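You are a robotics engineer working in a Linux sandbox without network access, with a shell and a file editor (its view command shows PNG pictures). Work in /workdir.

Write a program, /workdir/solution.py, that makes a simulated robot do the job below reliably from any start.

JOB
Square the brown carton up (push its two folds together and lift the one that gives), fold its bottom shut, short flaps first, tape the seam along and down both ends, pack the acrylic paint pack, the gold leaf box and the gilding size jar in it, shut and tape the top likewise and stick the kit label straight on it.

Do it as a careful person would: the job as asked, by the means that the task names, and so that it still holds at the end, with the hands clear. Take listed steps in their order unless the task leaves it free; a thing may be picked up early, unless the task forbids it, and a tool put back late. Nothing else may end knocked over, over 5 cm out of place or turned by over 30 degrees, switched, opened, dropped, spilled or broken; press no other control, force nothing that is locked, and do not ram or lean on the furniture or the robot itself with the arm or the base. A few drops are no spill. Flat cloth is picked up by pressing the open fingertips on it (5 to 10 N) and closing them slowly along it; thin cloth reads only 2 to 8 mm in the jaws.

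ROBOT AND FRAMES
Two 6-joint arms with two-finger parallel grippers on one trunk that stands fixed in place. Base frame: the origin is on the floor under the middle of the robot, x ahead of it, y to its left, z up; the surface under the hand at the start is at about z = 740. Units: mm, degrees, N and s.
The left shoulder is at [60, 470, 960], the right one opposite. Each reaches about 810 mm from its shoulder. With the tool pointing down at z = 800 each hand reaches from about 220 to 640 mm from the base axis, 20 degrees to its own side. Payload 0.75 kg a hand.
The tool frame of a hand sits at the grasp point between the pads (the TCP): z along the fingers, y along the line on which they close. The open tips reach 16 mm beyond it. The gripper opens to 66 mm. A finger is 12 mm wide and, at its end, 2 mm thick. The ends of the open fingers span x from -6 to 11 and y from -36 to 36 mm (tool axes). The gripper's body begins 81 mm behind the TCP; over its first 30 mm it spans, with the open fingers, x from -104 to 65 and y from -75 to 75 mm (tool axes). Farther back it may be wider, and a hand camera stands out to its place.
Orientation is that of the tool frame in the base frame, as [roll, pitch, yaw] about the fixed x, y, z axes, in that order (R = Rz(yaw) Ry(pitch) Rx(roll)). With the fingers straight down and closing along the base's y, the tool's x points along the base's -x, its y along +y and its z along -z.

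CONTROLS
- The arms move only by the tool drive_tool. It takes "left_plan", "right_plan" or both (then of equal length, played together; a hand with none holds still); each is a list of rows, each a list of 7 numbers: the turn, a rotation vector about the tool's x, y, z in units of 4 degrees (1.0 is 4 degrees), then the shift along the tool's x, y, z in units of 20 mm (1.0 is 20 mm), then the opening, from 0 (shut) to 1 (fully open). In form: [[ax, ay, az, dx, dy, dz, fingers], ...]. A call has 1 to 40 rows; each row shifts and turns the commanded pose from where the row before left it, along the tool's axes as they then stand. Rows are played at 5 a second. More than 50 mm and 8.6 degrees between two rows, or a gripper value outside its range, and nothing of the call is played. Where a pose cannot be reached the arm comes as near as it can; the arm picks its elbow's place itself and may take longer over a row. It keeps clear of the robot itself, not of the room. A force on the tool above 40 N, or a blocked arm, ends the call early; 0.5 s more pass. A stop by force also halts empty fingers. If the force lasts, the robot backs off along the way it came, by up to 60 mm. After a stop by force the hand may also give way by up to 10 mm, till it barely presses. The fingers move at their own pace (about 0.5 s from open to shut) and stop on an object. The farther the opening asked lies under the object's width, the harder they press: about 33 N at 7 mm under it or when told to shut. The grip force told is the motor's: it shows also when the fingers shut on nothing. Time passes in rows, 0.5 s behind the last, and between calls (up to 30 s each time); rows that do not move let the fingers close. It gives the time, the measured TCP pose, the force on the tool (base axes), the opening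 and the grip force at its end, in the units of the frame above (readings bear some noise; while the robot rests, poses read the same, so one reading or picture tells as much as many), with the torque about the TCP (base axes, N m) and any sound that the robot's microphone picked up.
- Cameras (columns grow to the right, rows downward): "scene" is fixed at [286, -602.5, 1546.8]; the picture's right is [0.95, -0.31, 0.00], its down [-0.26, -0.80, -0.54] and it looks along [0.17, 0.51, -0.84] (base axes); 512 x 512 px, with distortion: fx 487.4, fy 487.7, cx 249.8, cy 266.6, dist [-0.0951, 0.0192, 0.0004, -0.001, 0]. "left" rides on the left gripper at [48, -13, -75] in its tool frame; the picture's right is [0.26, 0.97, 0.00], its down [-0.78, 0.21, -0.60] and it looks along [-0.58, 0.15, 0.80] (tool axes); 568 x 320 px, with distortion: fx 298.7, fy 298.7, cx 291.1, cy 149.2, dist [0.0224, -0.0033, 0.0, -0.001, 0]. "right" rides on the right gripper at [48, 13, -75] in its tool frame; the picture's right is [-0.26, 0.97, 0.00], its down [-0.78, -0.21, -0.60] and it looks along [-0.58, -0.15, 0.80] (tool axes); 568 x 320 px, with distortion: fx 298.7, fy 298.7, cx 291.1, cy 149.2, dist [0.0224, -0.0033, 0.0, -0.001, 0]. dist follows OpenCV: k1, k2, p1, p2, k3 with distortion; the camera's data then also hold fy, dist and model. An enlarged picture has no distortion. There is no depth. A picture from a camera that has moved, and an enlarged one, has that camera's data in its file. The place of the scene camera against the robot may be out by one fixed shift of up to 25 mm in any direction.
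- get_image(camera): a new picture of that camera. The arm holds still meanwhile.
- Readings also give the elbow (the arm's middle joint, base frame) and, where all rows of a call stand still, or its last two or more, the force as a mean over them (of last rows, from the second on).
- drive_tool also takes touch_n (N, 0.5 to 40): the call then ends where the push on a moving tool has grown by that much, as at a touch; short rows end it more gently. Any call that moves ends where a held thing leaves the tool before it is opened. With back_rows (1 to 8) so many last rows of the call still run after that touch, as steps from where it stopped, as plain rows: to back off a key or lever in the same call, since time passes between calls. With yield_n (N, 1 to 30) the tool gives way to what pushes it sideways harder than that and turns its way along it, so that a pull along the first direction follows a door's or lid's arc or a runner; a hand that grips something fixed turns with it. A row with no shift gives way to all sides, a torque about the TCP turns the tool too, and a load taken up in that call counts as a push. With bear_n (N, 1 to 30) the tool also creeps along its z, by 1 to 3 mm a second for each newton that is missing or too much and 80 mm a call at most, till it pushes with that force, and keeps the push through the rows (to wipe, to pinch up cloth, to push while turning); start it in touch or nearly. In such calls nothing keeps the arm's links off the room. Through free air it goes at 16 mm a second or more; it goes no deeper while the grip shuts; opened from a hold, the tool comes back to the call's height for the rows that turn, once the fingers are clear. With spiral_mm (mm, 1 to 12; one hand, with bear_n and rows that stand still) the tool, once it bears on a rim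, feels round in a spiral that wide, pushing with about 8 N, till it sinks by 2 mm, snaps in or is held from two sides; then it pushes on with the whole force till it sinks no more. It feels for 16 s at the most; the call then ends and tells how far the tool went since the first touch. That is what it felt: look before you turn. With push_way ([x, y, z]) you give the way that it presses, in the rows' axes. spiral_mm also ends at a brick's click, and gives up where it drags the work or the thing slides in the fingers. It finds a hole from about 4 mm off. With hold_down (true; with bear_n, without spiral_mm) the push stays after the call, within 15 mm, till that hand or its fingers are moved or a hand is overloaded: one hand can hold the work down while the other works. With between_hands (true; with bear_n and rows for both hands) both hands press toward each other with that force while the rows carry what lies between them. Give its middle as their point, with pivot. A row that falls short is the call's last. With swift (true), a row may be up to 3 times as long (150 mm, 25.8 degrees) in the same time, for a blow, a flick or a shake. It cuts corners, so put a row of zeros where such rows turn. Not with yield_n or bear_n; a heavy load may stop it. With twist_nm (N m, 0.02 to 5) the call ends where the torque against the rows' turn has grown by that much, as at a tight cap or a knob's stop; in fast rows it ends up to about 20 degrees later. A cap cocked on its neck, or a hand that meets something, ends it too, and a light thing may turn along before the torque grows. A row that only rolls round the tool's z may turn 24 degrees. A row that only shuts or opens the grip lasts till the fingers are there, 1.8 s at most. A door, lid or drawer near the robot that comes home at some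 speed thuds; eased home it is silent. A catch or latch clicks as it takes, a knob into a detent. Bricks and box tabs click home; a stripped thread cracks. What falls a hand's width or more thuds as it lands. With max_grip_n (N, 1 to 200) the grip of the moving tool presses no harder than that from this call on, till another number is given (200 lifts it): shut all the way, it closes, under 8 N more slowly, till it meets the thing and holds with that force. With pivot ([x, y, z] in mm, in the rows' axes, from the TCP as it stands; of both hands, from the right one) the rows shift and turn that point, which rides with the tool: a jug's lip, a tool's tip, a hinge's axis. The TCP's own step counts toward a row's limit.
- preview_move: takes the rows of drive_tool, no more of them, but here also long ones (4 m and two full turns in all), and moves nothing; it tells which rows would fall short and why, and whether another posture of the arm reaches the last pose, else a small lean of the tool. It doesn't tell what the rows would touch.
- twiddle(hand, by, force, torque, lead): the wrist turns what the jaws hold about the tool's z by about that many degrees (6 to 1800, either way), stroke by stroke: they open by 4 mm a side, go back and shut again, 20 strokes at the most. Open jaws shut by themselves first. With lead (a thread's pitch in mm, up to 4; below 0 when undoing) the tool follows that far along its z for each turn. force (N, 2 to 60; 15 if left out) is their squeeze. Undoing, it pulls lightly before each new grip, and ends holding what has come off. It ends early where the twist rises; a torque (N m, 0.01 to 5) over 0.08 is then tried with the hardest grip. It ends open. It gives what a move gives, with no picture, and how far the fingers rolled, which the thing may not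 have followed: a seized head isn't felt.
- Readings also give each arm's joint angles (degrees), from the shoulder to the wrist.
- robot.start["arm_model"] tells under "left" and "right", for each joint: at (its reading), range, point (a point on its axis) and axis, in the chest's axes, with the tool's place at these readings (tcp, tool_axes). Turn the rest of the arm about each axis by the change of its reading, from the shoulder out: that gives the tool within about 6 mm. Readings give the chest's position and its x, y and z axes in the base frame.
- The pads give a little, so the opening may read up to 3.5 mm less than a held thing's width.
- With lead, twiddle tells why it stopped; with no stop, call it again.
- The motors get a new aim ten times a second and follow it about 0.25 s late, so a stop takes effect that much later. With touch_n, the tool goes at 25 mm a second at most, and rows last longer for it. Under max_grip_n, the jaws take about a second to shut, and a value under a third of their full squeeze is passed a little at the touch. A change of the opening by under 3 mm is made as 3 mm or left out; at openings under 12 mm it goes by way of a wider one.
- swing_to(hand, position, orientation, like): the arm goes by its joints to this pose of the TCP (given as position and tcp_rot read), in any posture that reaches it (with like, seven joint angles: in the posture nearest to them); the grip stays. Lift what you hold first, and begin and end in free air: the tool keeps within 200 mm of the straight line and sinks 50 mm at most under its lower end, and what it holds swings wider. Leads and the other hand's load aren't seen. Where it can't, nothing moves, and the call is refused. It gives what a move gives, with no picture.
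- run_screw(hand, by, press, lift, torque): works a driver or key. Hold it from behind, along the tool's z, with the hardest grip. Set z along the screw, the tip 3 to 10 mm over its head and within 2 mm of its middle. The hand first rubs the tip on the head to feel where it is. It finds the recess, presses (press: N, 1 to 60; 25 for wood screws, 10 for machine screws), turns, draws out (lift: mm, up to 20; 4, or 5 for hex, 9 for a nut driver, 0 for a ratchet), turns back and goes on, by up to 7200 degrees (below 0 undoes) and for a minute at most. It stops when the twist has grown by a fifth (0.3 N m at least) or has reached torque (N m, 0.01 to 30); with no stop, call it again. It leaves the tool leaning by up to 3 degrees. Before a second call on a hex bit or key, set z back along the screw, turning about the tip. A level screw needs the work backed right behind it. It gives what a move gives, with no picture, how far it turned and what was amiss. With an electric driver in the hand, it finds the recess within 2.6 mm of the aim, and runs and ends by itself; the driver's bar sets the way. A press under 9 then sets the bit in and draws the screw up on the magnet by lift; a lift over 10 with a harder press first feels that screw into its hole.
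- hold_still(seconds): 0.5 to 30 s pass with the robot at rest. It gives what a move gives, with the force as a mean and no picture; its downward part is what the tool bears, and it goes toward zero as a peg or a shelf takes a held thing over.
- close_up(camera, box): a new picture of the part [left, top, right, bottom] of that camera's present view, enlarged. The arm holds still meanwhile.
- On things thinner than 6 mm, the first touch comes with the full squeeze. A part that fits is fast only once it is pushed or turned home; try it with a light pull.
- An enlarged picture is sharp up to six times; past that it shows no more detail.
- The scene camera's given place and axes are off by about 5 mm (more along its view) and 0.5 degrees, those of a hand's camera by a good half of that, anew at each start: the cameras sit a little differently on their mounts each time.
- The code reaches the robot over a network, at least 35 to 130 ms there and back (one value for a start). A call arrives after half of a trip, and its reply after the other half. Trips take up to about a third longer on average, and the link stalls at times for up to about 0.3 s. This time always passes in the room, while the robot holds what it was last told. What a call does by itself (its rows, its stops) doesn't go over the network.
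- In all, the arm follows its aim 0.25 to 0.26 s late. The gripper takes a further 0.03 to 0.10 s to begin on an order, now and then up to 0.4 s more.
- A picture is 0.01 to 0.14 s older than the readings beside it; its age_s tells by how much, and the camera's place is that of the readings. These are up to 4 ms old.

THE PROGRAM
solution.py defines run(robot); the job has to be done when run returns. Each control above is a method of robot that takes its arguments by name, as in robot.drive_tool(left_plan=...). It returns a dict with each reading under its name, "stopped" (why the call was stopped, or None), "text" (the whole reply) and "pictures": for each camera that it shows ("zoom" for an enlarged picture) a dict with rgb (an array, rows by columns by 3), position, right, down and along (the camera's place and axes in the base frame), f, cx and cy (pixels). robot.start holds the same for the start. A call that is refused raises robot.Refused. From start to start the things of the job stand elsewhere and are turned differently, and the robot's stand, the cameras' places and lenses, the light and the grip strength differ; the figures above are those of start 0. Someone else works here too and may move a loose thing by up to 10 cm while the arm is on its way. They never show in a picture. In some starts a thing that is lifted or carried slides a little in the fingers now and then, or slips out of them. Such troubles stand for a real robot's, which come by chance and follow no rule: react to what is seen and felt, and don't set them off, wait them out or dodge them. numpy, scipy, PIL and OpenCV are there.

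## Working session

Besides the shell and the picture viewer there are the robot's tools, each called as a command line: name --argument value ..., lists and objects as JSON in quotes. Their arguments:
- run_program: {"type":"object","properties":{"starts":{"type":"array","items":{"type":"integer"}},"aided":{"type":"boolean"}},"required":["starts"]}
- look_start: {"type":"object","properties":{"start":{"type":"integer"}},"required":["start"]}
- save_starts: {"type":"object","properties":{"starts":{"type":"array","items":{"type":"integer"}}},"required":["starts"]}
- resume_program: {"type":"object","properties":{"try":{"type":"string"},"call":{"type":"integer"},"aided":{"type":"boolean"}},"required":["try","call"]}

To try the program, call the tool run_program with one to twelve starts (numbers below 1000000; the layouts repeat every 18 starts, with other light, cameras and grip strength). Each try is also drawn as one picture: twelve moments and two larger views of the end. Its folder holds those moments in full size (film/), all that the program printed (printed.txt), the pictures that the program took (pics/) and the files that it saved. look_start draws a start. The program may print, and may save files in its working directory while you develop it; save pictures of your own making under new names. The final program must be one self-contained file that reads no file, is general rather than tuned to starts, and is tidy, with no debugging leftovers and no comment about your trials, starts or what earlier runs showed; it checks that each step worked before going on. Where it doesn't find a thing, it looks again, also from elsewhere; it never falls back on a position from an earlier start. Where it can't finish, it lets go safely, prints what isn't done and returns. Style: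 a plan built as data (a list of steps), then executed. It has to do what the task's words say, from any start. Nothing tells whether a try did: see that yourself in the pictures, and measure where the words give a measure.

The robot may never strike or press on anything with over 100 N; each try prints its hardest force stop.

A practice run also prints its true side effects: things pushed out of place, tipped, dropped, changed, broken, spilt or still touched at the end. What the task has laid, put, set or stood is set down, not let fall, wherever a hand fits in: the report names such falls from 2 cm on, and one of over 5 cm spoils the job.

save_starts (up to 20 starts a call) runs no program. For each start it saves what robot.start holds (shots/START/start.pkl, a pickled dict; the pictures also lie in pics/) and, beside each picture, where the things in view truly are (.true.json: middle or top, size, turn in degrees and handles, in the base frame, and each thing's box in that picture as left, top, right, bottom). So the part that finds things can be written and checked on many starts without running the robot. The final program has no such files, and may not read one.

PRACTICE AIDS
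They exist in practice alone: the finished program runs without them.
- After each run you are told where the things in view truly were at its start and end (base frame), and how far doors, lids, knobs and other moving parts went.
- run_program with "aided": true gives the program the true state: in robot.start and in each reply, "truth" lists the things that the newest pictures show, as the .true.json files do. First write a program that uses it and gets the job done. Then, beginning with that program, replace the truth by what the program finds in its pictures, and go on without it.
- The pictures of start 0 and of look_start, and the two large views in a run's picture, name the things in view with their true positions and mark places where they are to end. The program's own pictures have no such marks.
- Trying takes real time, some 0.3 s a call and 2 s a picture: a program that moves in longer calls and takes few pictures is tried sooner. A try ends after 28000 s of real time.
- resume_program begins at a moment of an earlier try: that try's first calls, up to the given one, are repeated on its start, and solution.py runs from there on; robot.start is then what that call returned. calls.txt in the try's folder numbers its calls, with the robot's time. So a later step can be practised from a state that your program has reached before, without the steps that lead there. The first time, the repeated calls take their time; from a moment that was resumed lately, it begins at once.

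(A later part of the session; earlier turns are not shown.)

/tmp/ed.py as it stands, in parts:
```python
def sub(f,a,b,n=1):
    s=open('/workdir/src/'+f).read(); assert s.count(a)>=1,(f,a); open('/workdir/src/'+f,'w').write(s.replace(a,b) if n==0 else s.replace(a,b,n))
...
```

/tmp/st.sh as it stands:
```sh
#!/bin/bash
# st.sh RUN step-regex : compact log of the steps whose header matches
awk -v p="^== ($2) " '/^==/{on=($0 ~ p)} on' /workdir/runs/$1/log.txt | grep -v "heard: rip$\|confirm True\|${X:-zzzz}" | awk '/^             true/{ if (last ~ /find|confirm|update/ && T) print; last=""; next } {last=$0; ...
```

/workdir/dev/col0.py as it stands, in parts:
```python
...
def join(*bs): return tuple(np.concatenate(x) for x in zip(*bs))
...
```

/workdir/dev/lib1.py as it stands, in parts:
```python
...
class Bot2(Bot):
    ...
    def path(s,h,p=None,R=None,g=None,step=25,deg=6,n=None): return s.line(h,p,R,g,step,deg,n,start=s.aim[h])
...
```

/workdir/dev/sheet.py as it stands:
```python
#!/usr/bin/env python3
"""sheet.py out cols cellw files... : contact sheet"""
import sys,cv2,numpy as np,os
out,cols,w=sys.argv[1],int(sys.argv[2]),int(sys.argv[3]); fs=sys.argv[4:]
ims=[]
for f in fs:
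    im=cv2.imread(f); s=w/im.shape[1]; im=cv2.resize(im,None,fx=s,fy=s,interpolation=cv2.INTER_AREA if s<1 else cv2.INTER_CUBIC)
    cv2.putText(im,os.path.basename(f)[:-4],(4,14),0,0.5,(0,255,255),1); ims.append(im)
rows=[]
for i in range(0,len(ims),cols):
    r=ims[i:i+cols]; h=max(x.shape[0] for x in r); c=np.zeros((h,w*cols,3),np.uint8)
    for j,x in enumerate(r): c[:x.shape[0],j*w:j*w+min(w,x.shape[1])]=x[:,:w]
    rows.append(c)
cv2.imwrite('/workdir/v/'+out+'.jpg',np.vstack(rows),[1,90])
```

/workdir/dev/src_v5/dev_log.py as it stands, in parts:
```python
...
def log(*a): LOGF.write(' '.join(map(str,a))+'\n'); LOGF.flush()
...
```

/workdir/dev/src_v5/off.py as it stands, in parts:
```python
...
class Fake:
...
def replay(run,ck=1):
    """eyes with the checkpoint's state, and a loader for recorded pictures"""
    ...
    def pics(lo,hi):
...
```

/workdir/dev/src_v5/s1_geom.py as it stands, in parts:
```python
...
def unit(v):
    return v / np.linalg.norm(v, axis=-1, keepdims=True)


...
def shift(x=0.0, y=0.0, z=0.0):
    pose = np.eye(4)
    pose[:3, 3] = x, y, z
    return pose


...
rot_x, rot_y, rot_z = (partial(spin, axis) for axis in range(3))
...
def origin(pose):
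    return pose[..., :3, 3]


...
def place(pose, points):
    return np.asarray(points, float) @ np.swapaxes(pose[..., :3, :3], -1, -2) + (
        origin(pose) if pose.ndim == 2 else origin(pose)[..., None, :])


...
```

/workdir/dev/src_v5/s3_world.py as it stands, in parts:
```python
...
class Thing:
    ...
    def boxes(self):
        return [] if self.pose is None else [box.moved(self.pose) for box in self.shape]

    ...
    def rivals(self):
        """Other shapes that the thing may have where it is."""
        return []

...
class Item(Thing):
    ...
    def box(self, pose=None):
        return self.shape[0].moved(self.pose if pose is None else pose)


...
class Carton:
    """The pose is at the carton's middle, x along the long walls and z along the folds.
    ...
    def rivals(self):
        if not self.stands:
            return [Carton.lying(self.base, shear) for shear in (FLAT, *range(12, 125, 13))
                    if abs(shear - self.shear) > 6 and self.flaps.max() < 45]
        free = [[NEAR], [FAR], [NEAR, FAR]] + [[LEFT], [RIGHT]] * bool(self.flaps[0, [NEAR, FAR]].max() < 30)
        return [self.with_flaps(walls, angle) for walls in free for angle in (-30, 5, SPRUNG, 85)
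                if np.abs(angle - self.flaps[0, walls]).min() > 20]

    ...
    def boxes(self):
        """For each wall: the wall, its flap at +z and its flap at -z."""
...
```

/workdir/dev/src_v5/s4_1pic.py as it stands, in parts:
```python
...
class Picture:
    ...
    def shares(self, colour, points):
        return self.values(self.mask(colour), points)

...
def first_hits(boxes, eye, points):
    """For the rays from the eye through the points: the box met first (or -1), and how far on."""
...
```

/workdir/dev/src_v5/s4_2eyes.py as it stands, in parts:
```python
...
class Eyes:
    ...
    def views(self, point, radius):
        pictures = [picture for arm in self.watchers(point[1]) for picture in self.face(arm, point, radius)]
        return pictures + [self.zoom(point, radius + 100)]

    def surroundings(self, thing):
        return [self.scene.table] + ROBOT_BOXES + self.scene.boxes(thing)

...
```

```bash
cd /workdir; python dev/sheet.py a 1 1200 runs/096_start90/look_0547_confirm.jpg runs/096_start90/look_0549_find.jpg runs/096_start90/look_0610_find.jpg; cat src/s4_1pic.py
```

```text
# ---------------------------------------------------------------------------- pictures

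# Ranges of warmth (red over blue), greenness and lightness: logarithms, less the table's.
COLOURS = {"table": ((-1, .2), (-.11, .11), (-1.1, .35)),
           "card": ((.66, 4), (-.15, .7), (-1.7, 2)),
           "green": ((-1, .8), (.11, 2), (-3, 2)),
           "glossy": ((-1, 4), (-2, 2), (-5, 4)),
           "pale": ((-1, .72), (-.12, .12), (-.6, 3)),
           "white": ((-1, .56), (-.12, .12), (-.1, 3)),
           "red": ((.4, 4), (-2, -.2), (-3, 2)),
           "orange": ((1.2, 4), (-.2, 2), (-3, 2))}
COLOUR_BLUR = vec(.12, .06, .2)
TONES = np.array([(1, 0, -1), (-.5, 1, -.5), (0, 1, 0)], np.float32)


def tones_of(rgb):
    """Warmth, greenness and lightness; a red that is cut off is estimated from green and blue."""
    logs = np.log(cv2.GaussianBlur(rgb.astype(np.float32), (0, 0), .8) + 6)
    red, green, blue = np.moveaxis(logs, -1, 0)
    red[:] = np.where(rgb[..., 0] < 250, red, np.maximum(red, green + .6 * (green - blue)))
    return logs @ TONES.T


class Camera:
    def __init__(self, name, arm, shot):
        self.name, self.arm = name, arm
        self.error = np.zeros(6)        # shift and turn from where it is said to be
        self.mount = np.eye(4) if arm is None else invert(arm.hand(arm.read)) @ said_pose(shot)
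        tones = tones_of(shot["rgb"]).reshape(-1, 3)
        lit = tones[tones[:, 2] > np.percentile(tones[:, 2], 30)]
        self.table_tone = np.median(lit[lit[:, 0] < np.percentile(lit[:, 0], 3) + .15], 0)


def said_pose(shot):
    pose = shift(*shot["position"])
    axes = np.transpose([shot["right"], shot["down"], shot["along"]])
    pose[:3, :3] = Rotation.from_matrix(axes).as_matrix()
    return pose


class Picture:
    """A picture without distortion, in which the robot's own body counts as hidden."""

    def __init__(self, camera, shot, body):
        self.camera, self.said = camera, said_pose(shot)
        self.read = camera.arm.read.copy() if camera.arm else None
        self.lens = np.array([(shot["f"], 0, shot["cx"]),
                              (0, shot.get("fy", shot["f"]), shot["cy"]), (0, 0, 1)])
        straighten = partial(cv2.undistort, cameraMatrix=self.lens,
                             distCoeffs=vec(*shot.get("dist", [0] * 5)))
        self.tones = tones_of(straighten(shot["rgb"])) - camera.table_tone
        self.masks = {}
        shown = np.ones(self.tones.shape[:2], np.uint8)
        for x, y, z, radius in place_balls(invert(self.pose), body):
            if z > radius + 15:
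                size = shot["f"] * (radius + 4 + z / 60) * math.hypot(x, y, z) / z ** 2
                cv2.circle(shown, self.pixels(vec(x, y, z)).round().astype(int), int(size), 0, -1)
        coloured = sum(map(self.mask, ("table", "card", "green", "white"))) > .5
        shown |= coloured & (self.tones[..., 2] > -.8) | (self.mask("red") + self.mask("orange") > .9)
        shown = cv2.morphologyEx(shown, cv2.MORPH_CLOSE, np.ones((5, 5), np.uint8))
        shown &= straighten(np.full_like(shown, 255)) // 255
        self.shown = cv2.erode(shown, np.ones((5, 5), np.uint8), borderValue=0).astype(np.float32)

    @property
    def pose(self):
        arm = self.camera.arm
        said = arm.hand(self.read + arm.offsets) @ self.camera.mount if arm else self.said
        return said @ nudge(self.camera.error)

    def pixels(self, points):
        """Where points, given in the camera's frame, show."""
        return (points / np.maximum(points[..., 2:], 1)) @ self.lens[:2].T

    def mask(self, colour):
        """For each pixel, from 0 to 1, how surely it has that colour."""
        if colour not in self.masks:
            low, high = np.transpose(COLOURS[colour])
            within = np.minimum(self.tones - low, high - self.tones) / COLOUR_BLUR
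            sure = np.clip(.5 + within.min(-1), 0, 1).astype(np.float32)
            self.masks[colour] = sure if colour == "table" else sure * (1 - self.mask("table"))
        return self.masks[colour]

    def sample(self, layer, points):
        """Values of a layer at rows of points, given in the camera's frame."""
        return cv2.remap(layer, self.pixels(points).astype(np.float32), None, cv2.INTER_LINEAR)

    def values(self, layer, points):
        """A layer's value at each of the points; NaN where it is hidden."""
        rows = place(invert(self.pose), points.reshape(-1, 3)).reshape(len(points), -1, 3)
        shown = (self.sample(self.shown, rows) > .9) & (rows[..., 2] > 20)
        return np.where(shown, self.sample(layer, rows), np.nan).reshape(points.shape[:-1])

    def shares(self, colour, points):
        return self.values(self.mask(colour), points)

    def warmth(self, points):
        return self.values(self.tones[..., 0].copy(), points)

    def find_edges(self, colour, points, normals, reach):
        """Along each normal: how far away the colour ends, if it ends there, and if that shows."""
        def line(offsets):
            return points[:, None] + offsets[..., None] * normals[:, None]

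        steps, window = np.linspace(-reach, reach, 41), np.linspace(-4, 4, 17)
        pixel = points[:, 2:] / self.lens[0, 0]
        shown = self.sample(self.shown, line(steps))
        sure = self.sample(self.mask(colour), line(steps))
        offsets = steps[np.cumsum((sure - .5) * shown, 1).argmax(1)]
        for _ in range(2):
            near = line(offsets[:, None] + pixel * window)
            tones = self.sample(self.tones, near) * (1, 1.5, .3)
            outer = tones[:, -3:].mean(1)
            step = tones[:, :3].mean(1) - outer
            mix = np.einsum("nij,nj->ni", tones - outer[:, None], step / (step ** 2).sum(1)[:, None].clip(1e-3))
            offsets = offsets + (mix.clip(0, 1).mean(1) - .5) * 8.5 * pixel[:, 0]
        sure = self.sample(self.mask(colour), near)
        found = (sure[:, :4].mean(1) - sure[:, -4:].mean(1) > .4) & (self.sample(self.shown, near).min(1) > .9)
        return offsets, found, shown[:, 20] > .9


# ---------------------------------------------------------------------------- outlines

SURE, PLAIN = .62, .76      # share of an outline that must match, and that leaves no need to look on
ENDLESS_TABLE = box_between((-5e3, -5e3, TABLE - 20), (5e3, 5e3, TABLE), "table")
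# The surround for a thing whose colours stand out against any background.
BACKDROP = [Box(shift(*side * axis), np.full(3, 15e3), "table") for axis in np.eye(3) for side in (2e4, -2e4)]


def stretched(box):
    """The matrix that stretches the unit box to this one."""
    return box.pose * np.r_[box.half, 1]


@cache
def unit_prism(is_round):
    """Face normals, and first and last points of the edges, of the unit box or cylinder."""
    sides = 24 if is_round else 4
    angles = np.arange(sides) * 360 / sides
    ring = np.c_[cos(angles), sin(angles), np.zeros(sides)]
    corners = place(rot_z(180 / sides), ring) / cos(180 / sides)
    following = np.roll(corners, 1, 0)
    return (np.vstack([ring, Z, -Z]), np.vstack([corners + Z, corners - Z, corners - Z]),
            np.vstack([following + Z, following - Z, corners + Z]))


def first_hits(boxes, eye, points):
    """For the rays from the eye through the points: the box met first (or -1), and how far on."""
    depths = []
    for box in boxes:
        faces, inward = unit_prism(box.is_round)[0], invert(stretched(box))
        start = place(inward, eye)
        rates = (place(inward, points) - start) @ faces.T + 1e-12
        crossings = (1 - faces @ start) / rates
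        enter = np.where(rates < 0, crossings, -np.inf).max(1)
        leave = np.where(rates > 0, crossings, np.inf).min(1)
        depths.append(np.where((enter < leave) & (enter > 0), enter, np.inf))
    return np.where(np.isfinite(np.min(depths, 0)), np.argmin(depths, 0), -1), np.min(depths, 0)


class Outline(NamedTuple):
    """Spots at which a colour ends, each fixed on one of the boxes."""
    owners: np.ndarray
    spots: np.ndarray
    normals: np.ndarray
    colours: np.ndarray

    def on(self, boxes):
        frames = np.array([stretched(box) for box in boxes])[self.owners]
        return np.einsum("nij,nj->ni", frames[:, :3, :3], self.spots) + origin(frames)

    def only(self, keep):
        return Outline(*(column[keep] for column in self))


def outline_of(boxes, eye, width, others, spacing=8):
    """The outline as seen from the eye, where the colour and its surround are `width` wide.

    Only the table among the other boxes counts as a surround, and no other colour may lie behind.
    """
    columns = []
    for index, box in enumerate(boxes):
        _, firsts, lasts = unit_prism(box.is_round)
        runs = (lasts - firsts) * box.half
        counts = np.round(np.linalg.norm(runs, axis=1) / spacing + .4 * box.is_round).astype(int)
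        edges = np.repeat(np.arange(len(runs)), counts)
        shares = (np.arange(len(edges)) - (np.cumsum(counts) - counts)[edges] + .5) / counts[edges]
        spots = firsts[edges] + shares[:, None] * (lasts - firsts)[edges]
        points = place(stretched(box), spots)
        normals = unit(np.cross(runs[edges] @ box.pose[:3, :3].T, points - eye))
        normals *= np.sign(((points - origin(box.pose)) * normals).sum(1))[:, None]
        columns.append((np.full(len(edges), index), spots, normals, np.full(len(edges), box.colour)))
    outline = Outline(*map(np.concatenate, zip(*columns)))
    outline = outline.only(outline.colours != "")
    colours = np.array([box.colour for box in boxes + others] + [""])
    for offset in (.3, -.5, width / 2, width, -width / 2):
        hits, depths = first_hits(boxes + others, eye, outline.on(boxes) + offset * outline.normals)
        own, same = (hits >= 0) & (hits < len(boxes)), colours[hits] == outline.colours
        surround = (colours[hits] == "table") | own & ~same & (depths > .97)
        outline = outline.only(own & same if offset < 0 else surround)
    behind, _ = first_hits(others, eye, outline.on(boxes) - width / 2 * outline.normals)
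    return outline.only(np.isin(colours[len(boxes):][behind], ("", "table")))


class Fit(NamedTuple):
    values: np.ndarray
    matched: int        # spots of the outline that were found where they should be
    shown: int          # spots that were in view
    doubt: float        # of the first two values

    @property
    def share(self):
        return (self.matched + 2) / (self.shown + 4)

    @property
    def score(self):
        return 2 * self.matched - self.shown

    @property
    def sure(self):
        return self.share > SURE and self.doubt < 2.2

    @property
    def plain(self):
        return self.share > PLAIN and self.doubt < 1.3


def fit(pictures, sketch, spread, reaches, others):
    """Values for which the boxes of `sketch(values)` match their outlines in the pictures.

    `spread` says how far each value may be expected to lie from zero.
    """
    free, values = np.flatnonzero(spread), np.zeros(len(spread))
    for reach in reaches:
        trials = []
        for change in [*np.eye(len(spread))[free] * .1, 0]:
            trials.append((sketch(values + change), [invert(picture.pose) for picture in pictures]))
        boxes = trials[-1][0]
        slopes, offsets, shown = [np.zeros((0, len(free)))], [[]], 0
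        for i, picture in enumerate(pictures):
            outline = outline_of(boxes, origin(picture.pose), max(reach, 4), others)
            for colour in set(outline.colours):
                own = outline.only(outline.colours == colour)
                points = np.array([place(views[i], own.on(varied)) for varied, views in trials])
                normals = own.normals @ picture.pose[:3, :3]
                offset, found, visible = picture.find_edges(colour, points[-1], normals, reach)
                slopes.append(((points[:-1] - points[-1]) * normals).sum(-1).T[found] * 10)
                offsets.append(offset[found])
                shown += visible.sum()
        slopes, offsets = np.vstack(slopes), np.concatenate(offsets)
        step, misses = np.zeros(len(free)), offsets
        for scale in np.geomspace(reach, max(reach / 4, 1), 8):
            weights = 1 / (1 + (misses / scale) ** 2) ** 2 / max(reach, 3) ** 2
            doubts = np.linalg.inv((slopes.T * weights) @ slopes + np.diag(spread[free] ** -2.0))
            step = doubts @ ((slopes.T * weights) @ offsets - values[free] / spread[free] ** 2)
            misses = offsets - slopes @ step
        values[free] += step
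    return Fit(values, int((np.abs(misses) < 3).sum()), int(shown),
               math.sqrt(np.linalg.norm(doubts[:2, :2], 2)))


def search(pictures, boxes, others, low, high, turns, grain, count=4):
    """The likeliest motions along the table that bring the boxes onto their outlines.

    The first box's middle is tried between `low` and `high`, turned by up to `turns` either way.
    """
    pivot = origin(boxes[0].pose)
    spots = np.stack(np.meshgrid(*(np.arange(a, b + 1, grain) for a, b in zip(low, high)), pivot[2:]), -1)
    spots = spots.reshape(-1, 3)
    spots = spots[gaps(as_balls(spots[:, None]), [box for box in others if box.colour != "table"]) > 12]
    patches = spots[:, None] + grain * np.array([NOWHERE, X, -X, Y, -Y])
    shares = np.array([picture.shares(boxes[0].colour, patches) for picture in pictures])
    visible = np.isfinite(shares).any(-1)
    likely = ((shares > .5).sum(-1) > 1).sum(0) > visible.sum(0) * .5
    spots, visible = spots[likely], visible[:, likely]
    if not len(spots):
        return []
    radius = max(np.linalg.norm(box.dots(1e3)[:, :2] - pivot[:2], axis=1).max() for box in boxes)
    angles = np.linspace(-turns, turns, 1 + 2 * math.ceil(math.radians(turns) * radius / grain))
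    cells, scores = np.unique(spots // 150, axis=0, return_inverse=True)[1], np.zeros((len(angles), len(spots)))
    for (i, angle), cell in itertools.product(enumerate(angles), set(cells)):
        group = spots[cells == cell]
        turned = [box.moved(shift(*group.mean(0)) @ rot_z(angle) @ shift(*-pivot)) for box in boxes]
        contrasts = [np.zeros((len(group), 0))]
        for picture in itertools.compress(pictures, visible[:, cells == cell].any(1)):
            outline = outline_of(turned, origin(picture.pose), 2 * grain, [ENDLESS_TABLE], 2 * grain)
            for colour in set(outline.colours):
                own = outline.only(outline.colours == colour)
                points = own.on(turned) + (group - group.mean(0))[:, None]
                contrasts.append(picture.shares(colour, points - grain * own.normals)
                                 - picture.shares(colour, points + grain * own.normals))
        contrasts = np.hstack(contrasts)
        scores[i, cells == cell] = np.nansum(contrasts, 1) / (np.isfinite(contrasts).sum(1) + 15)
    motions = []
    while len(motions) < count and scores.max() > .15:
        i, j = np.unravel_index(scores.argmax(), scores.shape)
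        motions.append(shift(*spots[j]) @ rot_z(angles[i]) @ shift(*-pivot))
        scores[np.ix_(np.abs(angles - angles[i]) < 25, np.linalg.norm(spots - spots[j], axis=1) < 3 * grain)] = 0
    return motions
```

View /workdir/v/a.jpg

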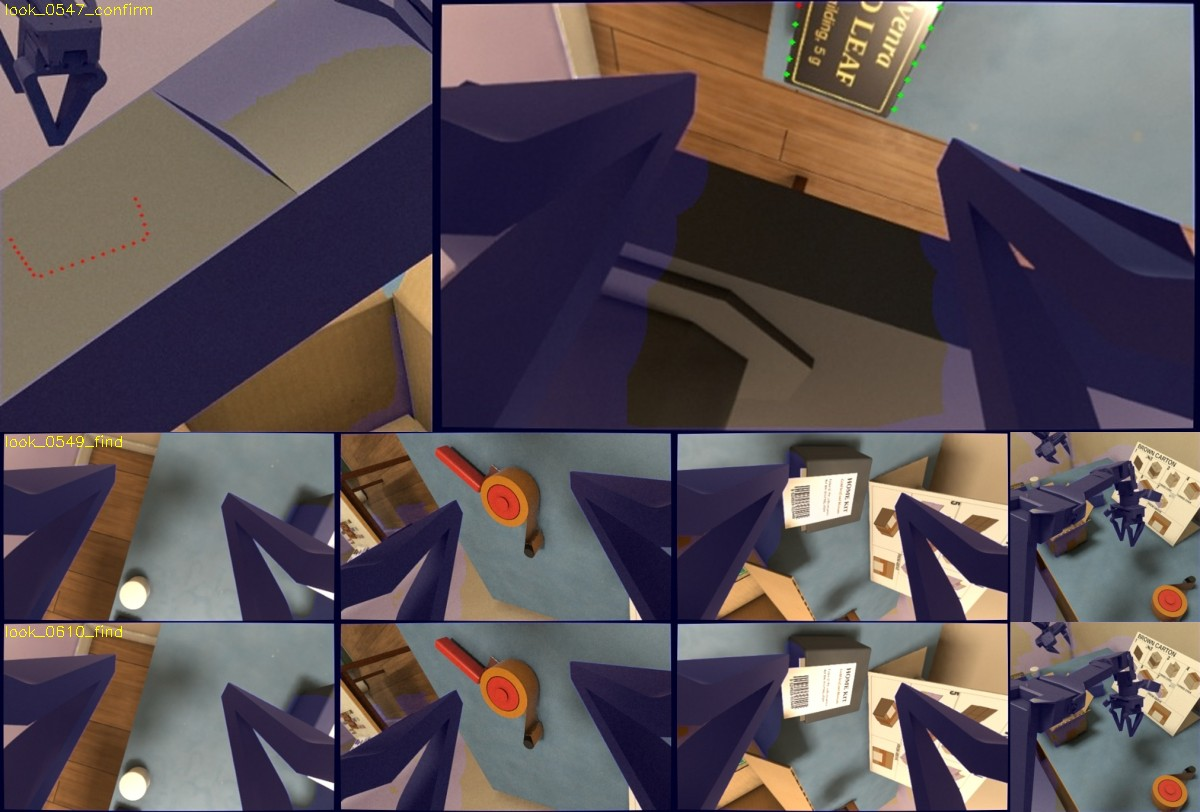

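```bash
cd /workdir; W=170 T=1 /tmp/st.sh 096_start95 '7|12' | head -75; W=170 /tmp/st.sh 096_start94 '2' | head -40
```

```text
== 7 tape the bottom (call 254, t 604)
 258 confirm False [107/150 d0.9 n1 p3] tape gun [529.3 -392.9] 23 err [-1.1 -3.4] -0.8
 261 find None [143/191 d0.9 n12 p2] tape gun [530 -392.6] 23 err [-0.4 -3] -0.5
 283 lift r [509 -424 857] e[-0.4 -2.7 -2] r0.7 F[4 -1 -8] w21.8
 292 seat r [362 -297 1064] e[0.8 0.2 -2.3] r0.6 F[-5 -6 -7] w21.8
 293 round r [484 -286 1049] e[-1 -0.1 -1.4] r0.3 F[-8 -3 -5] w21.8
 295 update None [51/56 d1.5 n1 p2] up [375.2 -140.4 866.5] az 125.1 tilt 0 sh 87 fl [90 90 90 90] [-0 -0 -0 -1]
 true up [372 -135.3 869] az 125.4 tilt 2 sh 87 fl [90 90 89 90] [0 0 -3 0]
 297 in_hand [99/154 p3] [-1.5 0 1.6 0 -0.4 0.4] nominal [-135 3 -35] seen [-135 -1 -35] true slant -85 roller [-132 -2 -36]
 heard: rip, rip, rip, rip, rip
 302 start r [396 -156 1107] e[2 -2.8 3.3] r0.5 F[0 -4 1] w21.8
 303 away l [331 -93 973] e[-0.6 0.2 -3.5] r0.8 F[0 0 -5] w63.6
 307 press l [387 -59 925] e[-0.9 -0.7 -0.8] r0.7 F[5 -4 17] w0.0
 307 update None [114/126 d1.2 n1 p2] up [368.7 -134.5 866.5] az 124.5 tilt 0 sh 88 fl [90 90 90 90] [-0 0 -0 -1]
 true up [369.1 -135.2 866.2] az 125.2 tilt 0 sh 88 fl [90 90 90 90] [1 0 0 0]
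 309 in_hand [70/119 p3] [-0.6 0.2 3.7 0.8 -0.4 -0.3] nominal [-13 -1 15] seen [-15 -5 13] true slant -95 roller [-11 -7 12]
 heard: rip, rip, rip, rip
 heard: snap
 315 finish r [281 15 1064] e[2.4 -2.5 3.2] r0.7 F[-1 17 -1] w21.8
 324 down r [512 -421 764] e[2.8 -0.3 4] r0.7 F[-5 1 3] w21.8
 327 find None [272/350 d0.9 n88 p3] up [368.9 -135.4 866.5] az 124.5 tilt 0 sh 88 fl [6 90 9 90] [1 0 0 -1]
 true up [368.8 -135.3 866.4] az 124.9 tilt 0 sh 88 fl [90 90 90 90] [1 0 0 0]
!! Setback at 'tape the bottom': it has not worked
 true up [368 -138 866.3] az 124.4 tilt 0 sh 88 fl [90 90 90 90] [0 0 0 0]
 338 away r [379 -298 1049] e[0.3 -0.8 0.6] r0.4 F[2 0 -5] w65.9
 339 away l [482 80 1100] e[-0.3 -0.4 -1.9] r0.7 F[1 -1 -4] w65.9
 339 find None [250/267 d0.8 n21 p3] up [368.5 -135.1 866.5] az 124.6 tilt 0 sh 88 fl [85 90 85 90] [1 0 1 -1]
 true up [368.8 -135.3 866.3] az 124.9 tilt 0 sh 88 fl [90 90 90 90] [1 0 0 0]
 342 find None [217/227 d1.0 n16 p3] up [368.5 -134.8 866.5] az 124.6 tilt 0 sh 88 fl [85 90 85 90] [1 1 1 -1]
 true up [368.8 -135.3 866.3] az 124.9 tilt 0 sh 88 fl [90 90 90 90] [1 0 0 0]
 350 find None [214/226 d1.0 n1 p3] up [368.5 -134.9 866.5] az 124.6 tilt 0 sh 88 fl [85 90 85 90] [1 0 1 -1]
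 true up [368.7 -135.3 866.3] az 125.0 tilt 0 sh 88 fl [90 90 90 90] [0 0 0 0]
 353 find None [216/226 d1.0 n1 p3] up [368.6 -135 866.5] az 124.6 tilt 0 sh 88 fl [85 90 85 90] [1 0 1 -0]
 true up [368.7 -135.3 866.3] az 125.0 tilt 0 sh 88 fl [90 90 90 90] [0 0 0 0]
 356 tape_shows True (2 calls)
 358 tape_shows True (2 calls)
== 12 spread the short flaps (call 467, t 1076)
 478 confirm False [48/77 d5.5 n1 p3] up [335.4 14.5 792.2] az 102.6 tilt 0 sh 92 fl [-36 45 -34 0] [85 90 85 90]
 true up [335 13.8 792.3] az 102.8 tilt 0 sh 92 fl [-35 0 -35 0] [90 90 0 90]
 482 find None [233/304 d0.8 n82 p3] up [336 13.8 792.2] az 102.4 tilt 0 sh 92 fl [-36 47 -34 -0] [85 90 85 90]
 true up [335.1 13.8 792.3] az 102.8 tilt 0 sh 92 fl [-35 0 -35 0] [90 90 90 90]
 505 spread l [299 163 865] e[-1.4 -0.5 0.5] r0.6 F[4 -7 4] w0.0 | r [369 -134 864] e[-2.3 1.8 -0.3] r0.6 F[-2 3 4] w0.0
 507 find None [264/311 d0.6 n54 p3] up [336 15.5 792.2] az 101.4 tilt 0 sh 92 fl [-36 85 -34 -39] [85 90 85 90]
 true up [335.6 14.7 792.4] az 101.6 tilt 0 sh 92 fl [-35 -35 -35 -37] [90 90 90 90]
!! Setback at 'spread the short flaps': it has not worked
 true up [336.5 12.3 792.4] az 100.9 tilt 0 sh 92 fl [-35 -35 -35 -37] [0 90 90 90]
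 517 away r [253 -43 1088] e[-0.2 -0.8 0.2] r0.2 F[-6 -8 -6] w65.5
 518 away l [337 248 1082] e[0.8 -1.1 -1.1] r0.2 F[-6 3 -4] w65.9
 518 find None [295/349 d0.5 n17 p3] up [336.1 15.6 792.2] az 101.3 tilt 0 sh 92 fl [-35 85 -34 -39] [85 90 85 90]
 true up [335.6 14.7 792.4] az 101.5 tilt 0 sh 92 fl [-35 -35 -35 -37] [0 90 90 90]
 521 find None [293/350 d0.6 n17 p3] up [335.8 15.7 792.2] az 101.2 tilt 0 sh 92 fl [-36 85 -34 -40] [85 90 85 90]
 true up [335.6 14.7 792.4] az 101.5 tilt 0 sh 92 fl [-35 -35 -35 -37] [0 90 90 90]
 524 find None [283/348 d0.6 n17 p3] up [335.9 15.9 792.2] az 101.2 tilt 0 sh 92 fl [-35 85 -34 -41] [85 90 85 90]
 true up [335.6 14.7 792.4] az 101.5 tilt 0 sh 92 fl [-35 -35 -35 -37] [0 90 90 90]
 527 find None [277/348 d0.7 n21 p3] up [336.1 16 792.2] az 101.3 tilt 0 sh 92 fl [-35 85 -34 -42] [85 90 85 90]
 true up [335.6 14.7 792.4] az 101.5 tilt 0 sh 92 fl [-35 -35 -35 -37] [0 90 90 90]
== 12 spread the short flaps (call 530, t 1202)
 545 spread l [305 152 874] e[0.4 -14.4 9.6] r2.6 F[0 -3 1] w0.0 | r [344 -113 862] e[-23.8 22 -2.9] r3.5 F[0 2 5] w0.0
 547 find None [264/324 d0.5 n42 p3] up [336.3 15.3 792.2] az 101.4 tilt 0 sh 93 fl [-36 -34 -34 -39] [85 90 85 90]
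 true up [335.6 14.8 792.4] az 101.5 tilt 0 sh 92 fl [-35 -35 -35 -37] [90 90 90 90]
== 2 push its folds together and lift the one that gives (call 151, t 308)
 167 down l [380 -17 741] e[1.2 1.2 -0.3] r0.9 F[-4 4 6] w0.0 | r [377 -406 741] e[0 -0.7 0.5] r0.2 F[-1 -2 10] w0.0
 168 touch l [381 -20 741] e[3 3.9 -0.3] r0.4 F[-6 8 5] w0.0 | r [380 -388 745] e[2.6 -2 1.2] r0.2 F[-2 -3 -6] w0.0
 169 squeeze l [374 -20 741] e[-4.8 0.2 -0.3] r0.9 F[8 7 -1] w0.0 | r [379 -387 746] e[1.8 1.8 2.1] r1.4 F[0 -16 -3] w0.0
 170 lift l [378 -14 741] e[0 6.3 -0.5] r0.7 F[2 11 2] w0.0 | r [377 -371 817] e[0.1 -1.8 -0] r1.5 F[6 -11 0] w0.0
 171 lift l [373 -19 742] e[-5.2 0.9 0.7] r0.9 F[2 15 3] w0.0 | r [376 -386 745] e[-0.9 2.9 1.6] r2.3 F[-4 -17 14] w0.0
 172 squeeze l [376 -18 743] e[-2.2 1.9 1.8] r0.2 F[0 -3 -1] w0.0 | r [377 -386 742] e[-0.5 1.7 -1.6] r0.3 F[-4 1 3] w0.0
!! Setback at 'push its folds together and lift the one that gives': the fold does not give
 true ly [370.5 -202 746.8] x [-3.4 -99.9 -1.2] z [-99.9 3.4 0] sh 2 fl [0 0]
 174 away r [377 -395 811] e[1.1 1 -1.8] r0.5 F[-2 1 -5] w12.0
 175 away l [373 15 801] e[1 0.4 0.5] r0.3 F[5 -6 -6] w11.9
 175 find None [125/132 d0.7 n1 p3] ly [368.6 -205.1 746.1] x [-10.6 -99.4 0] z [-99.4 10.6 0] sh 2 fl [0 0]
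 178 find None [125/132 d0.7 n1 p3] ly [368.5 -205 746.1] x [-10.6 -99.4 0] z [-99.4 10.6 0] sh 2 fl [0 0]
== 2 push its folds together and lift the one that gives (call 181, t 348)
 195 down l [388 -18 741] e[0.1 1.4 -0.2] r0.3 F[-3 5 3] w0.0 | r [347 -404 740] e[-0.4 -0.5 -0.1] r0.3 F[1 -3 4] w0.0
 196 touch l [389 -20 741] e[1.2 4.7 -0.3] r0.4 F[-6 9 4] w0.0 | r [350 -389 743] e[0.9 -4 -0.2] r0.7 F[-6 -5 2] w0.0
 197 squeeze l [381 -21 741] e[-7.4 -0.8 -0.2] r1.4 F[7 17 0] w0.0 | r [349 -389 743] e[0.1 0.3 -0.5] r1.8 F[4 -20 -1] w0.0
 198 lift l [379 -22 742] e[-8.9 -1.3 0.8] r1.4 F[4 6 0] w0.0 | r [348 -363 819] e[-3.2 7.2 2.4] r2.1 F[5 -7 1] w0.0
 201 ease l [385 -20 743] e[-3.5 0.3 1.8] r0.5 F[-3 4 0] w0.0 | r [350 -379 796] e[-0.3 0.3 0.1] r0.4 F[-5 -3 2] w0.0
 202 find None [83/90 d1.1 n1 p3] ly [369 -194.9 774.4] x [-12.9 -99.2 0] z [-99.2 12.9 0] sh 24 fl [0 1]
```

```bash
cd /workdir; python dev/sheet.py a 1 1300 runs/096_start95/look_0327_find.jpg runs/096_start95/look_0478_confirm.jpg runs/096_start95/look_0507_find.jpg runs/096_start95/look_0524_find.jpg
```

```text
(no output)
```

View /workdir/v/a.jpg

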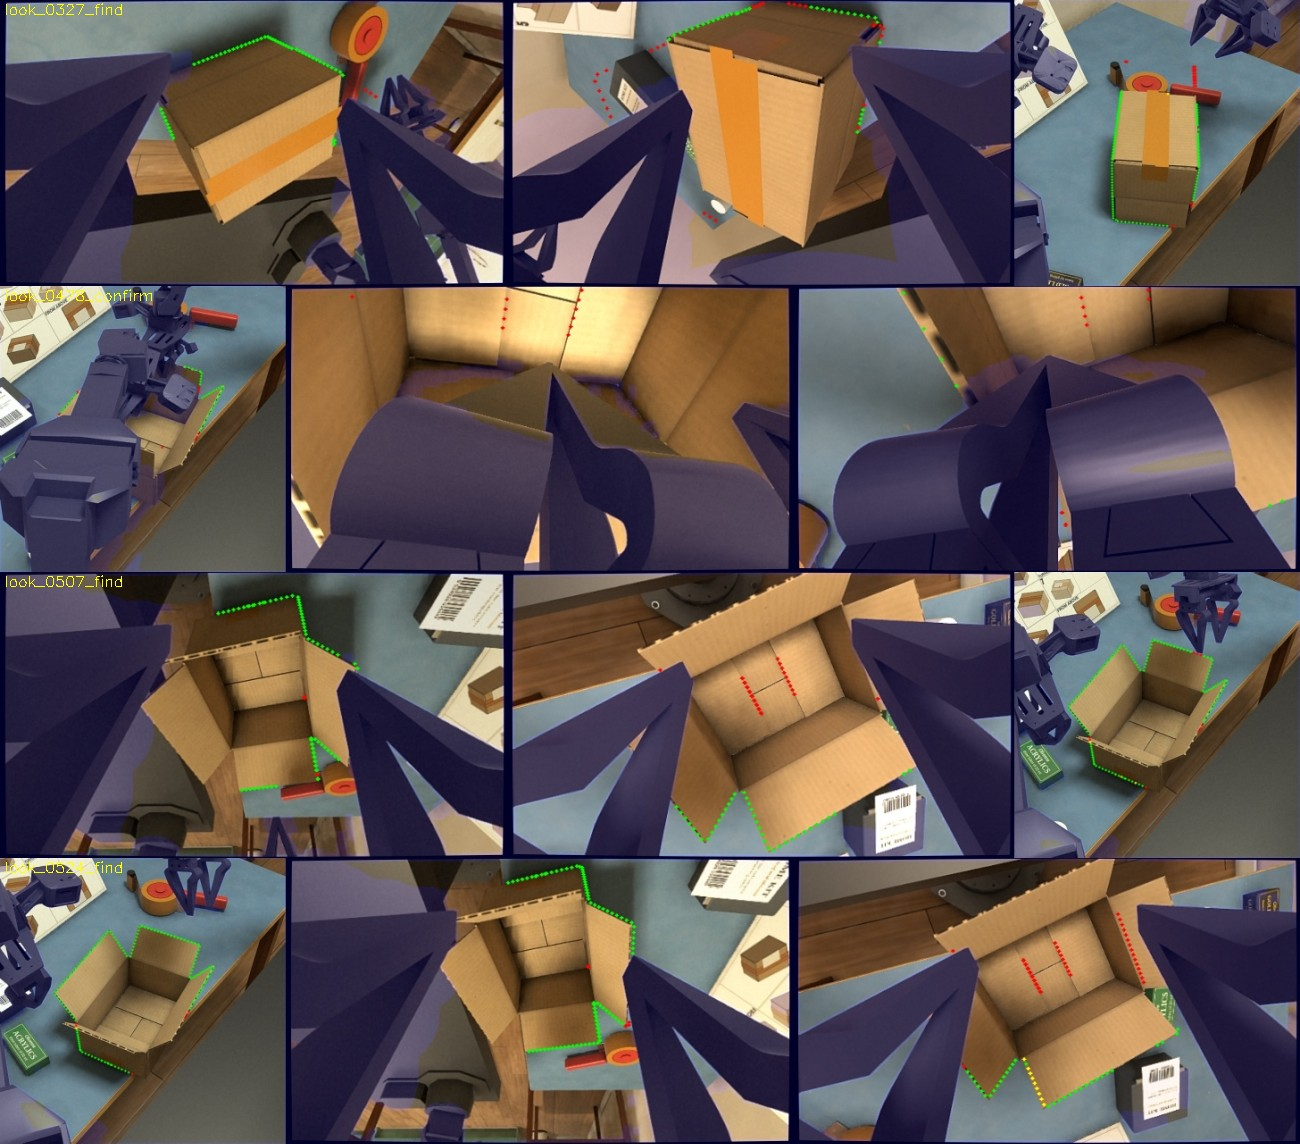

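```bash
cd /workdir/src; cat > /tmp/e.py <<'E'
exec(open('/tmp/ed.py').read())
sub('s4_1pic.py','''        coloured = sum(map(self.mask, ("table", "card", "green", "white"))) > .5
''','''        coloured = sum(map(self.mask, ("table", "card", "green") + ("white",) * bool(camera.arm))) > .5
''')
sub('s4_1pic.py','''def search(pictures''','''class Silhouette:
    """Where pictures show card or bare table round a point, in front of nothing but the table."""
    STEP = 6.0

    def __init__(self, pictures, point, radius, others):
        table, = (box for box in others if box.colour == "table")
        xs, ys = (np.arange(8 - half, half - 8, self.STEP) for half in table.half[:2])
        self.grid = place(table.pose, np.stack(np.meshgrid(xs, ys, table.half[2]), -1)[:, :, 0])
        self.views = []
        for picture in pictures:
            eye = origin(picture.pose)
            card, bare = (picture.shares(colour, self.grid) > .8 for colour in ("card", "table"))
            near = np.linalg.norm(np.cross(unit(self.grid - eye), point - eye), axis=-1) < radius
            counts = (card | bare) & near
            counts[counts] = first_hits(others, eye, self.grid[counts])[0] == others.index(table)
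            self.views.append((eye, counts, card[counts]))

    def misfit(self, boxes):
        """The area, in square mm, in which boxes of card disagree with it; slivers do not count."""
        area = 0
        for eye, counts, card in self.views:
            wrong = np.zeros(counts.shape, np.uint8)
            wrong[counts] = (first_hits(boxes, eye, self.grid[counts])[0] >= 0) != card
            area += cv2.erode(wrong, np.ones((3, 3), np.uint8)).sum() * self.STEP ** 2
        return area


def search(pictures''')
E
python /tmp/e.py; sed -n 75,196p s1_geom.py | grep -n "def place\|def invert\|class Box" -A12 | head -70
```

```text
33:def invert(pose):
34-    return np.linalg.inv(pose)
35-
36-
37:def place(pose, points):
38-    return np.asarray(points, float) @ np.swapaxes(pose[..., :3, :3], -1, -2) + (
39-        origin(pose) if pose.ndim == 2 else origin(pose)[..., None, :])
40-
41-
42-def blend(first, last, shares):
43-    """Poses on the straight way from one pose to another."""
44-    poses = np.tile(first, (len(shares), 1, 1))
45-    turns = np.outer(shares, turn_of(invert(first) @ last))
46-    poses[:, :3, :3] = first[:3, :3] @ Rotation.from_rotvec(turns, degrees=True).as_matrix()
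47-    poses[:, :3, 3] += np.outer(shares, origin(last) - origin(first))
48-    return poses
49-
--
61:class Box(NamedTuple):
62-    """A box or, if it is round, the cylinder about its z axis."""
63-    pose: np.ndarray
64-    half: np.ndarray
65-    colour: str = ""
66-    is_round: bool = False
67-
68-    def moved(self, motion):
69-        return self._replace(pose=motion @ self.pose)
70-
71-    def distance(self, points):
72-        local = np.abs((points - origin(self.pose)) @ self.pose[:3, :3])
73-        if self.is_round:
--
118:def place_balls(pose, balls):
119-    points = place(pose, balls[:, :3])
120-    return np.concatenate([points, np.broadcast_to(balls[:, 3:], points.shape[:-1] + (1,))], -1)
121-
122-
```

```bash
cd /workdir/src; cat > /tmp/e.py <<'E'
exec(open('/tmp/ed.py').read())
sub('s4_1pic.py','''    def __init__(self, pictures, point, radius, others):
        table, = (box for box in others if box.colour == "table")
''','''    def __init__(self, pictures, point, radius, table, *others):
''')
sub('s4_1pic.py','first_hits(others, eye, self.grid[counts])[0] == others.index(table)','first_hits([table, *others], eye, self.grid[counts])[0] == 0')
E
python /tmp/e.py; cat > /tmp/a.py <<'E'
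import sys,re; sys.path.insert(0,'/workdir/src')
exec(open('/workdir/src/off.py').read())
def parse(l):
    m=re.search(r'up \[(.*?)\] az (\S+) tilt \S+ sh (\S+) fl \[(.*?)\] \[(.*?)\]',l)
    if not m: return None
    f=lambda s:np.array(s.split(),float)
    return Carton(shift(*f(m[1]))@rot_z(float(m[2])),float(m[3]),np.array([f(m[4]),f(m[5])]))
for s in map(int,sys.argv[1:]):
    run=f'096_start{s}'; L=open(f'/workdir/runs/{run}/log.txt').read().split('\n'); step=1; out=[]
    calls=sorted(int(m[1]) for l in L if (m:=re.match(r'\s+(\d+) \w',l)))
    for i,l in enumerate(L):
        if l.startswith('=='): step=int(l.split()[1])
        m=re.match(r'\s+(\d+) find .*?\[(\d+)/(\d+) .* p(\d+)\]',l)
        if not m or not (c:=parse(l)): continue
        n=int(m[1]); nxt=min([k for k in calls if k>n]+[n+14]); 
        try: E,pics,S=replay(run,step+1)
        except FileNotFoundError: E,pics,S=replay(run,step)
        P=pics(n+1,min(nxt,n+14))[:6]
        if len(P)>3: P=P[:3] if (len(P)>=3 and P[0].camera.arm is None and nxt-n<4) else P[-3:]
        E.scene.carton=c; t0=time.time() if 0 else 0
        sil=Silhouette(P,origin(c.pose),250,*E.surroundings(c))
        r=[(sil.misfit(x.boxes()),x.flaps[0].round()) for x in c.rivals()]; b=min(r,key=lambda x:x[0])
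        out.append(f'{step}/{n}:{sil.misfit(c.boxes()):.0f}'+(f'>{b[0]:.0f}{b[1]}vs{c.flaps[0]}' if b[0]<sil.misfit(c.boxes())-150 else ''))
    print(s,' '.join(out))
E
export OMP_NUM_THREADS=1; time (python /tmp/a.py 95 92 > /tmp/o1 & python /tmp/a.py 91 94 >/tmp/o2; wait); cat /tmp/o1 /tmp/o2 | sed 's/\. */ /g'
```

```text
95 4/173:0 5/199:0 6/248:360 7/327:22104>0[85 90 9 90 ]vs[ 6 90 9 90 ] 7/339:0 7/342:0 7/350:0 7/353:0 10/432:3564>0[-0 5 1 -0 ]vs[-0 45 1 -0 ] 11/459:3132>0[-36 5 -34 0 ]vs[-36 45 -34 0 ] 12/482:36 12/507:432>0[-36 -30 -34 -39 ]vs[-36 85 -34 -39 ] 12/518:2088>0[-35 -30 -34 -39 ]vs[-35 85 -34 -39 ] 12/521:1980>0[-36 -30 -34 -40 ]vs[-36 85 -34 -40 ] 12/524:1836>0[-35 -30 -34 -41 ]vs[-35 85 -34 -41 ] 12/527:1908>0[-35 -30 -34 -42 ]vs[-35 85 -34 -42 ] 12/547:0 13/578:0 14/624:0 15/657:0 16/684:0 17/705:0 18/756:1224 19/762:0 16/773:0 16/779:0
92 4/204:0 5/230:0 6/273:144 7/343:0 10/453:0 11/476:0 12/495:0 13/518:0 14/548:0 15/579:0 16/612:0 17/639:0 18/682:5796 19/755:1008 21/769:0 22/802:5292>0[85 90 90 90 ]vs[15 90 90 90 ]
91 4/223:0 4/236:0 4/259:0 5/287:0 6/319:0 4/329:0 4/359:0 4/369:0 4/372:0 6/395:0 4/406:0 4/438:0 4/448:0 4/451:0 6/490:360 7/550:0 4/573:0 4/583:0 4/586:0 4/589:0
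94 4/250:0 5/277:0 6/316:0 7/388:0 10/448:0 11/477:0 12/495:0 13/518:0 14/551:0 15/582:0 16/607:0 17/628:0 18/675:0 19/684:0 16/690:0 16/696:0 16/702:0
real	0m35.132s
user	1m3.434s
sys	0m1.481s
```

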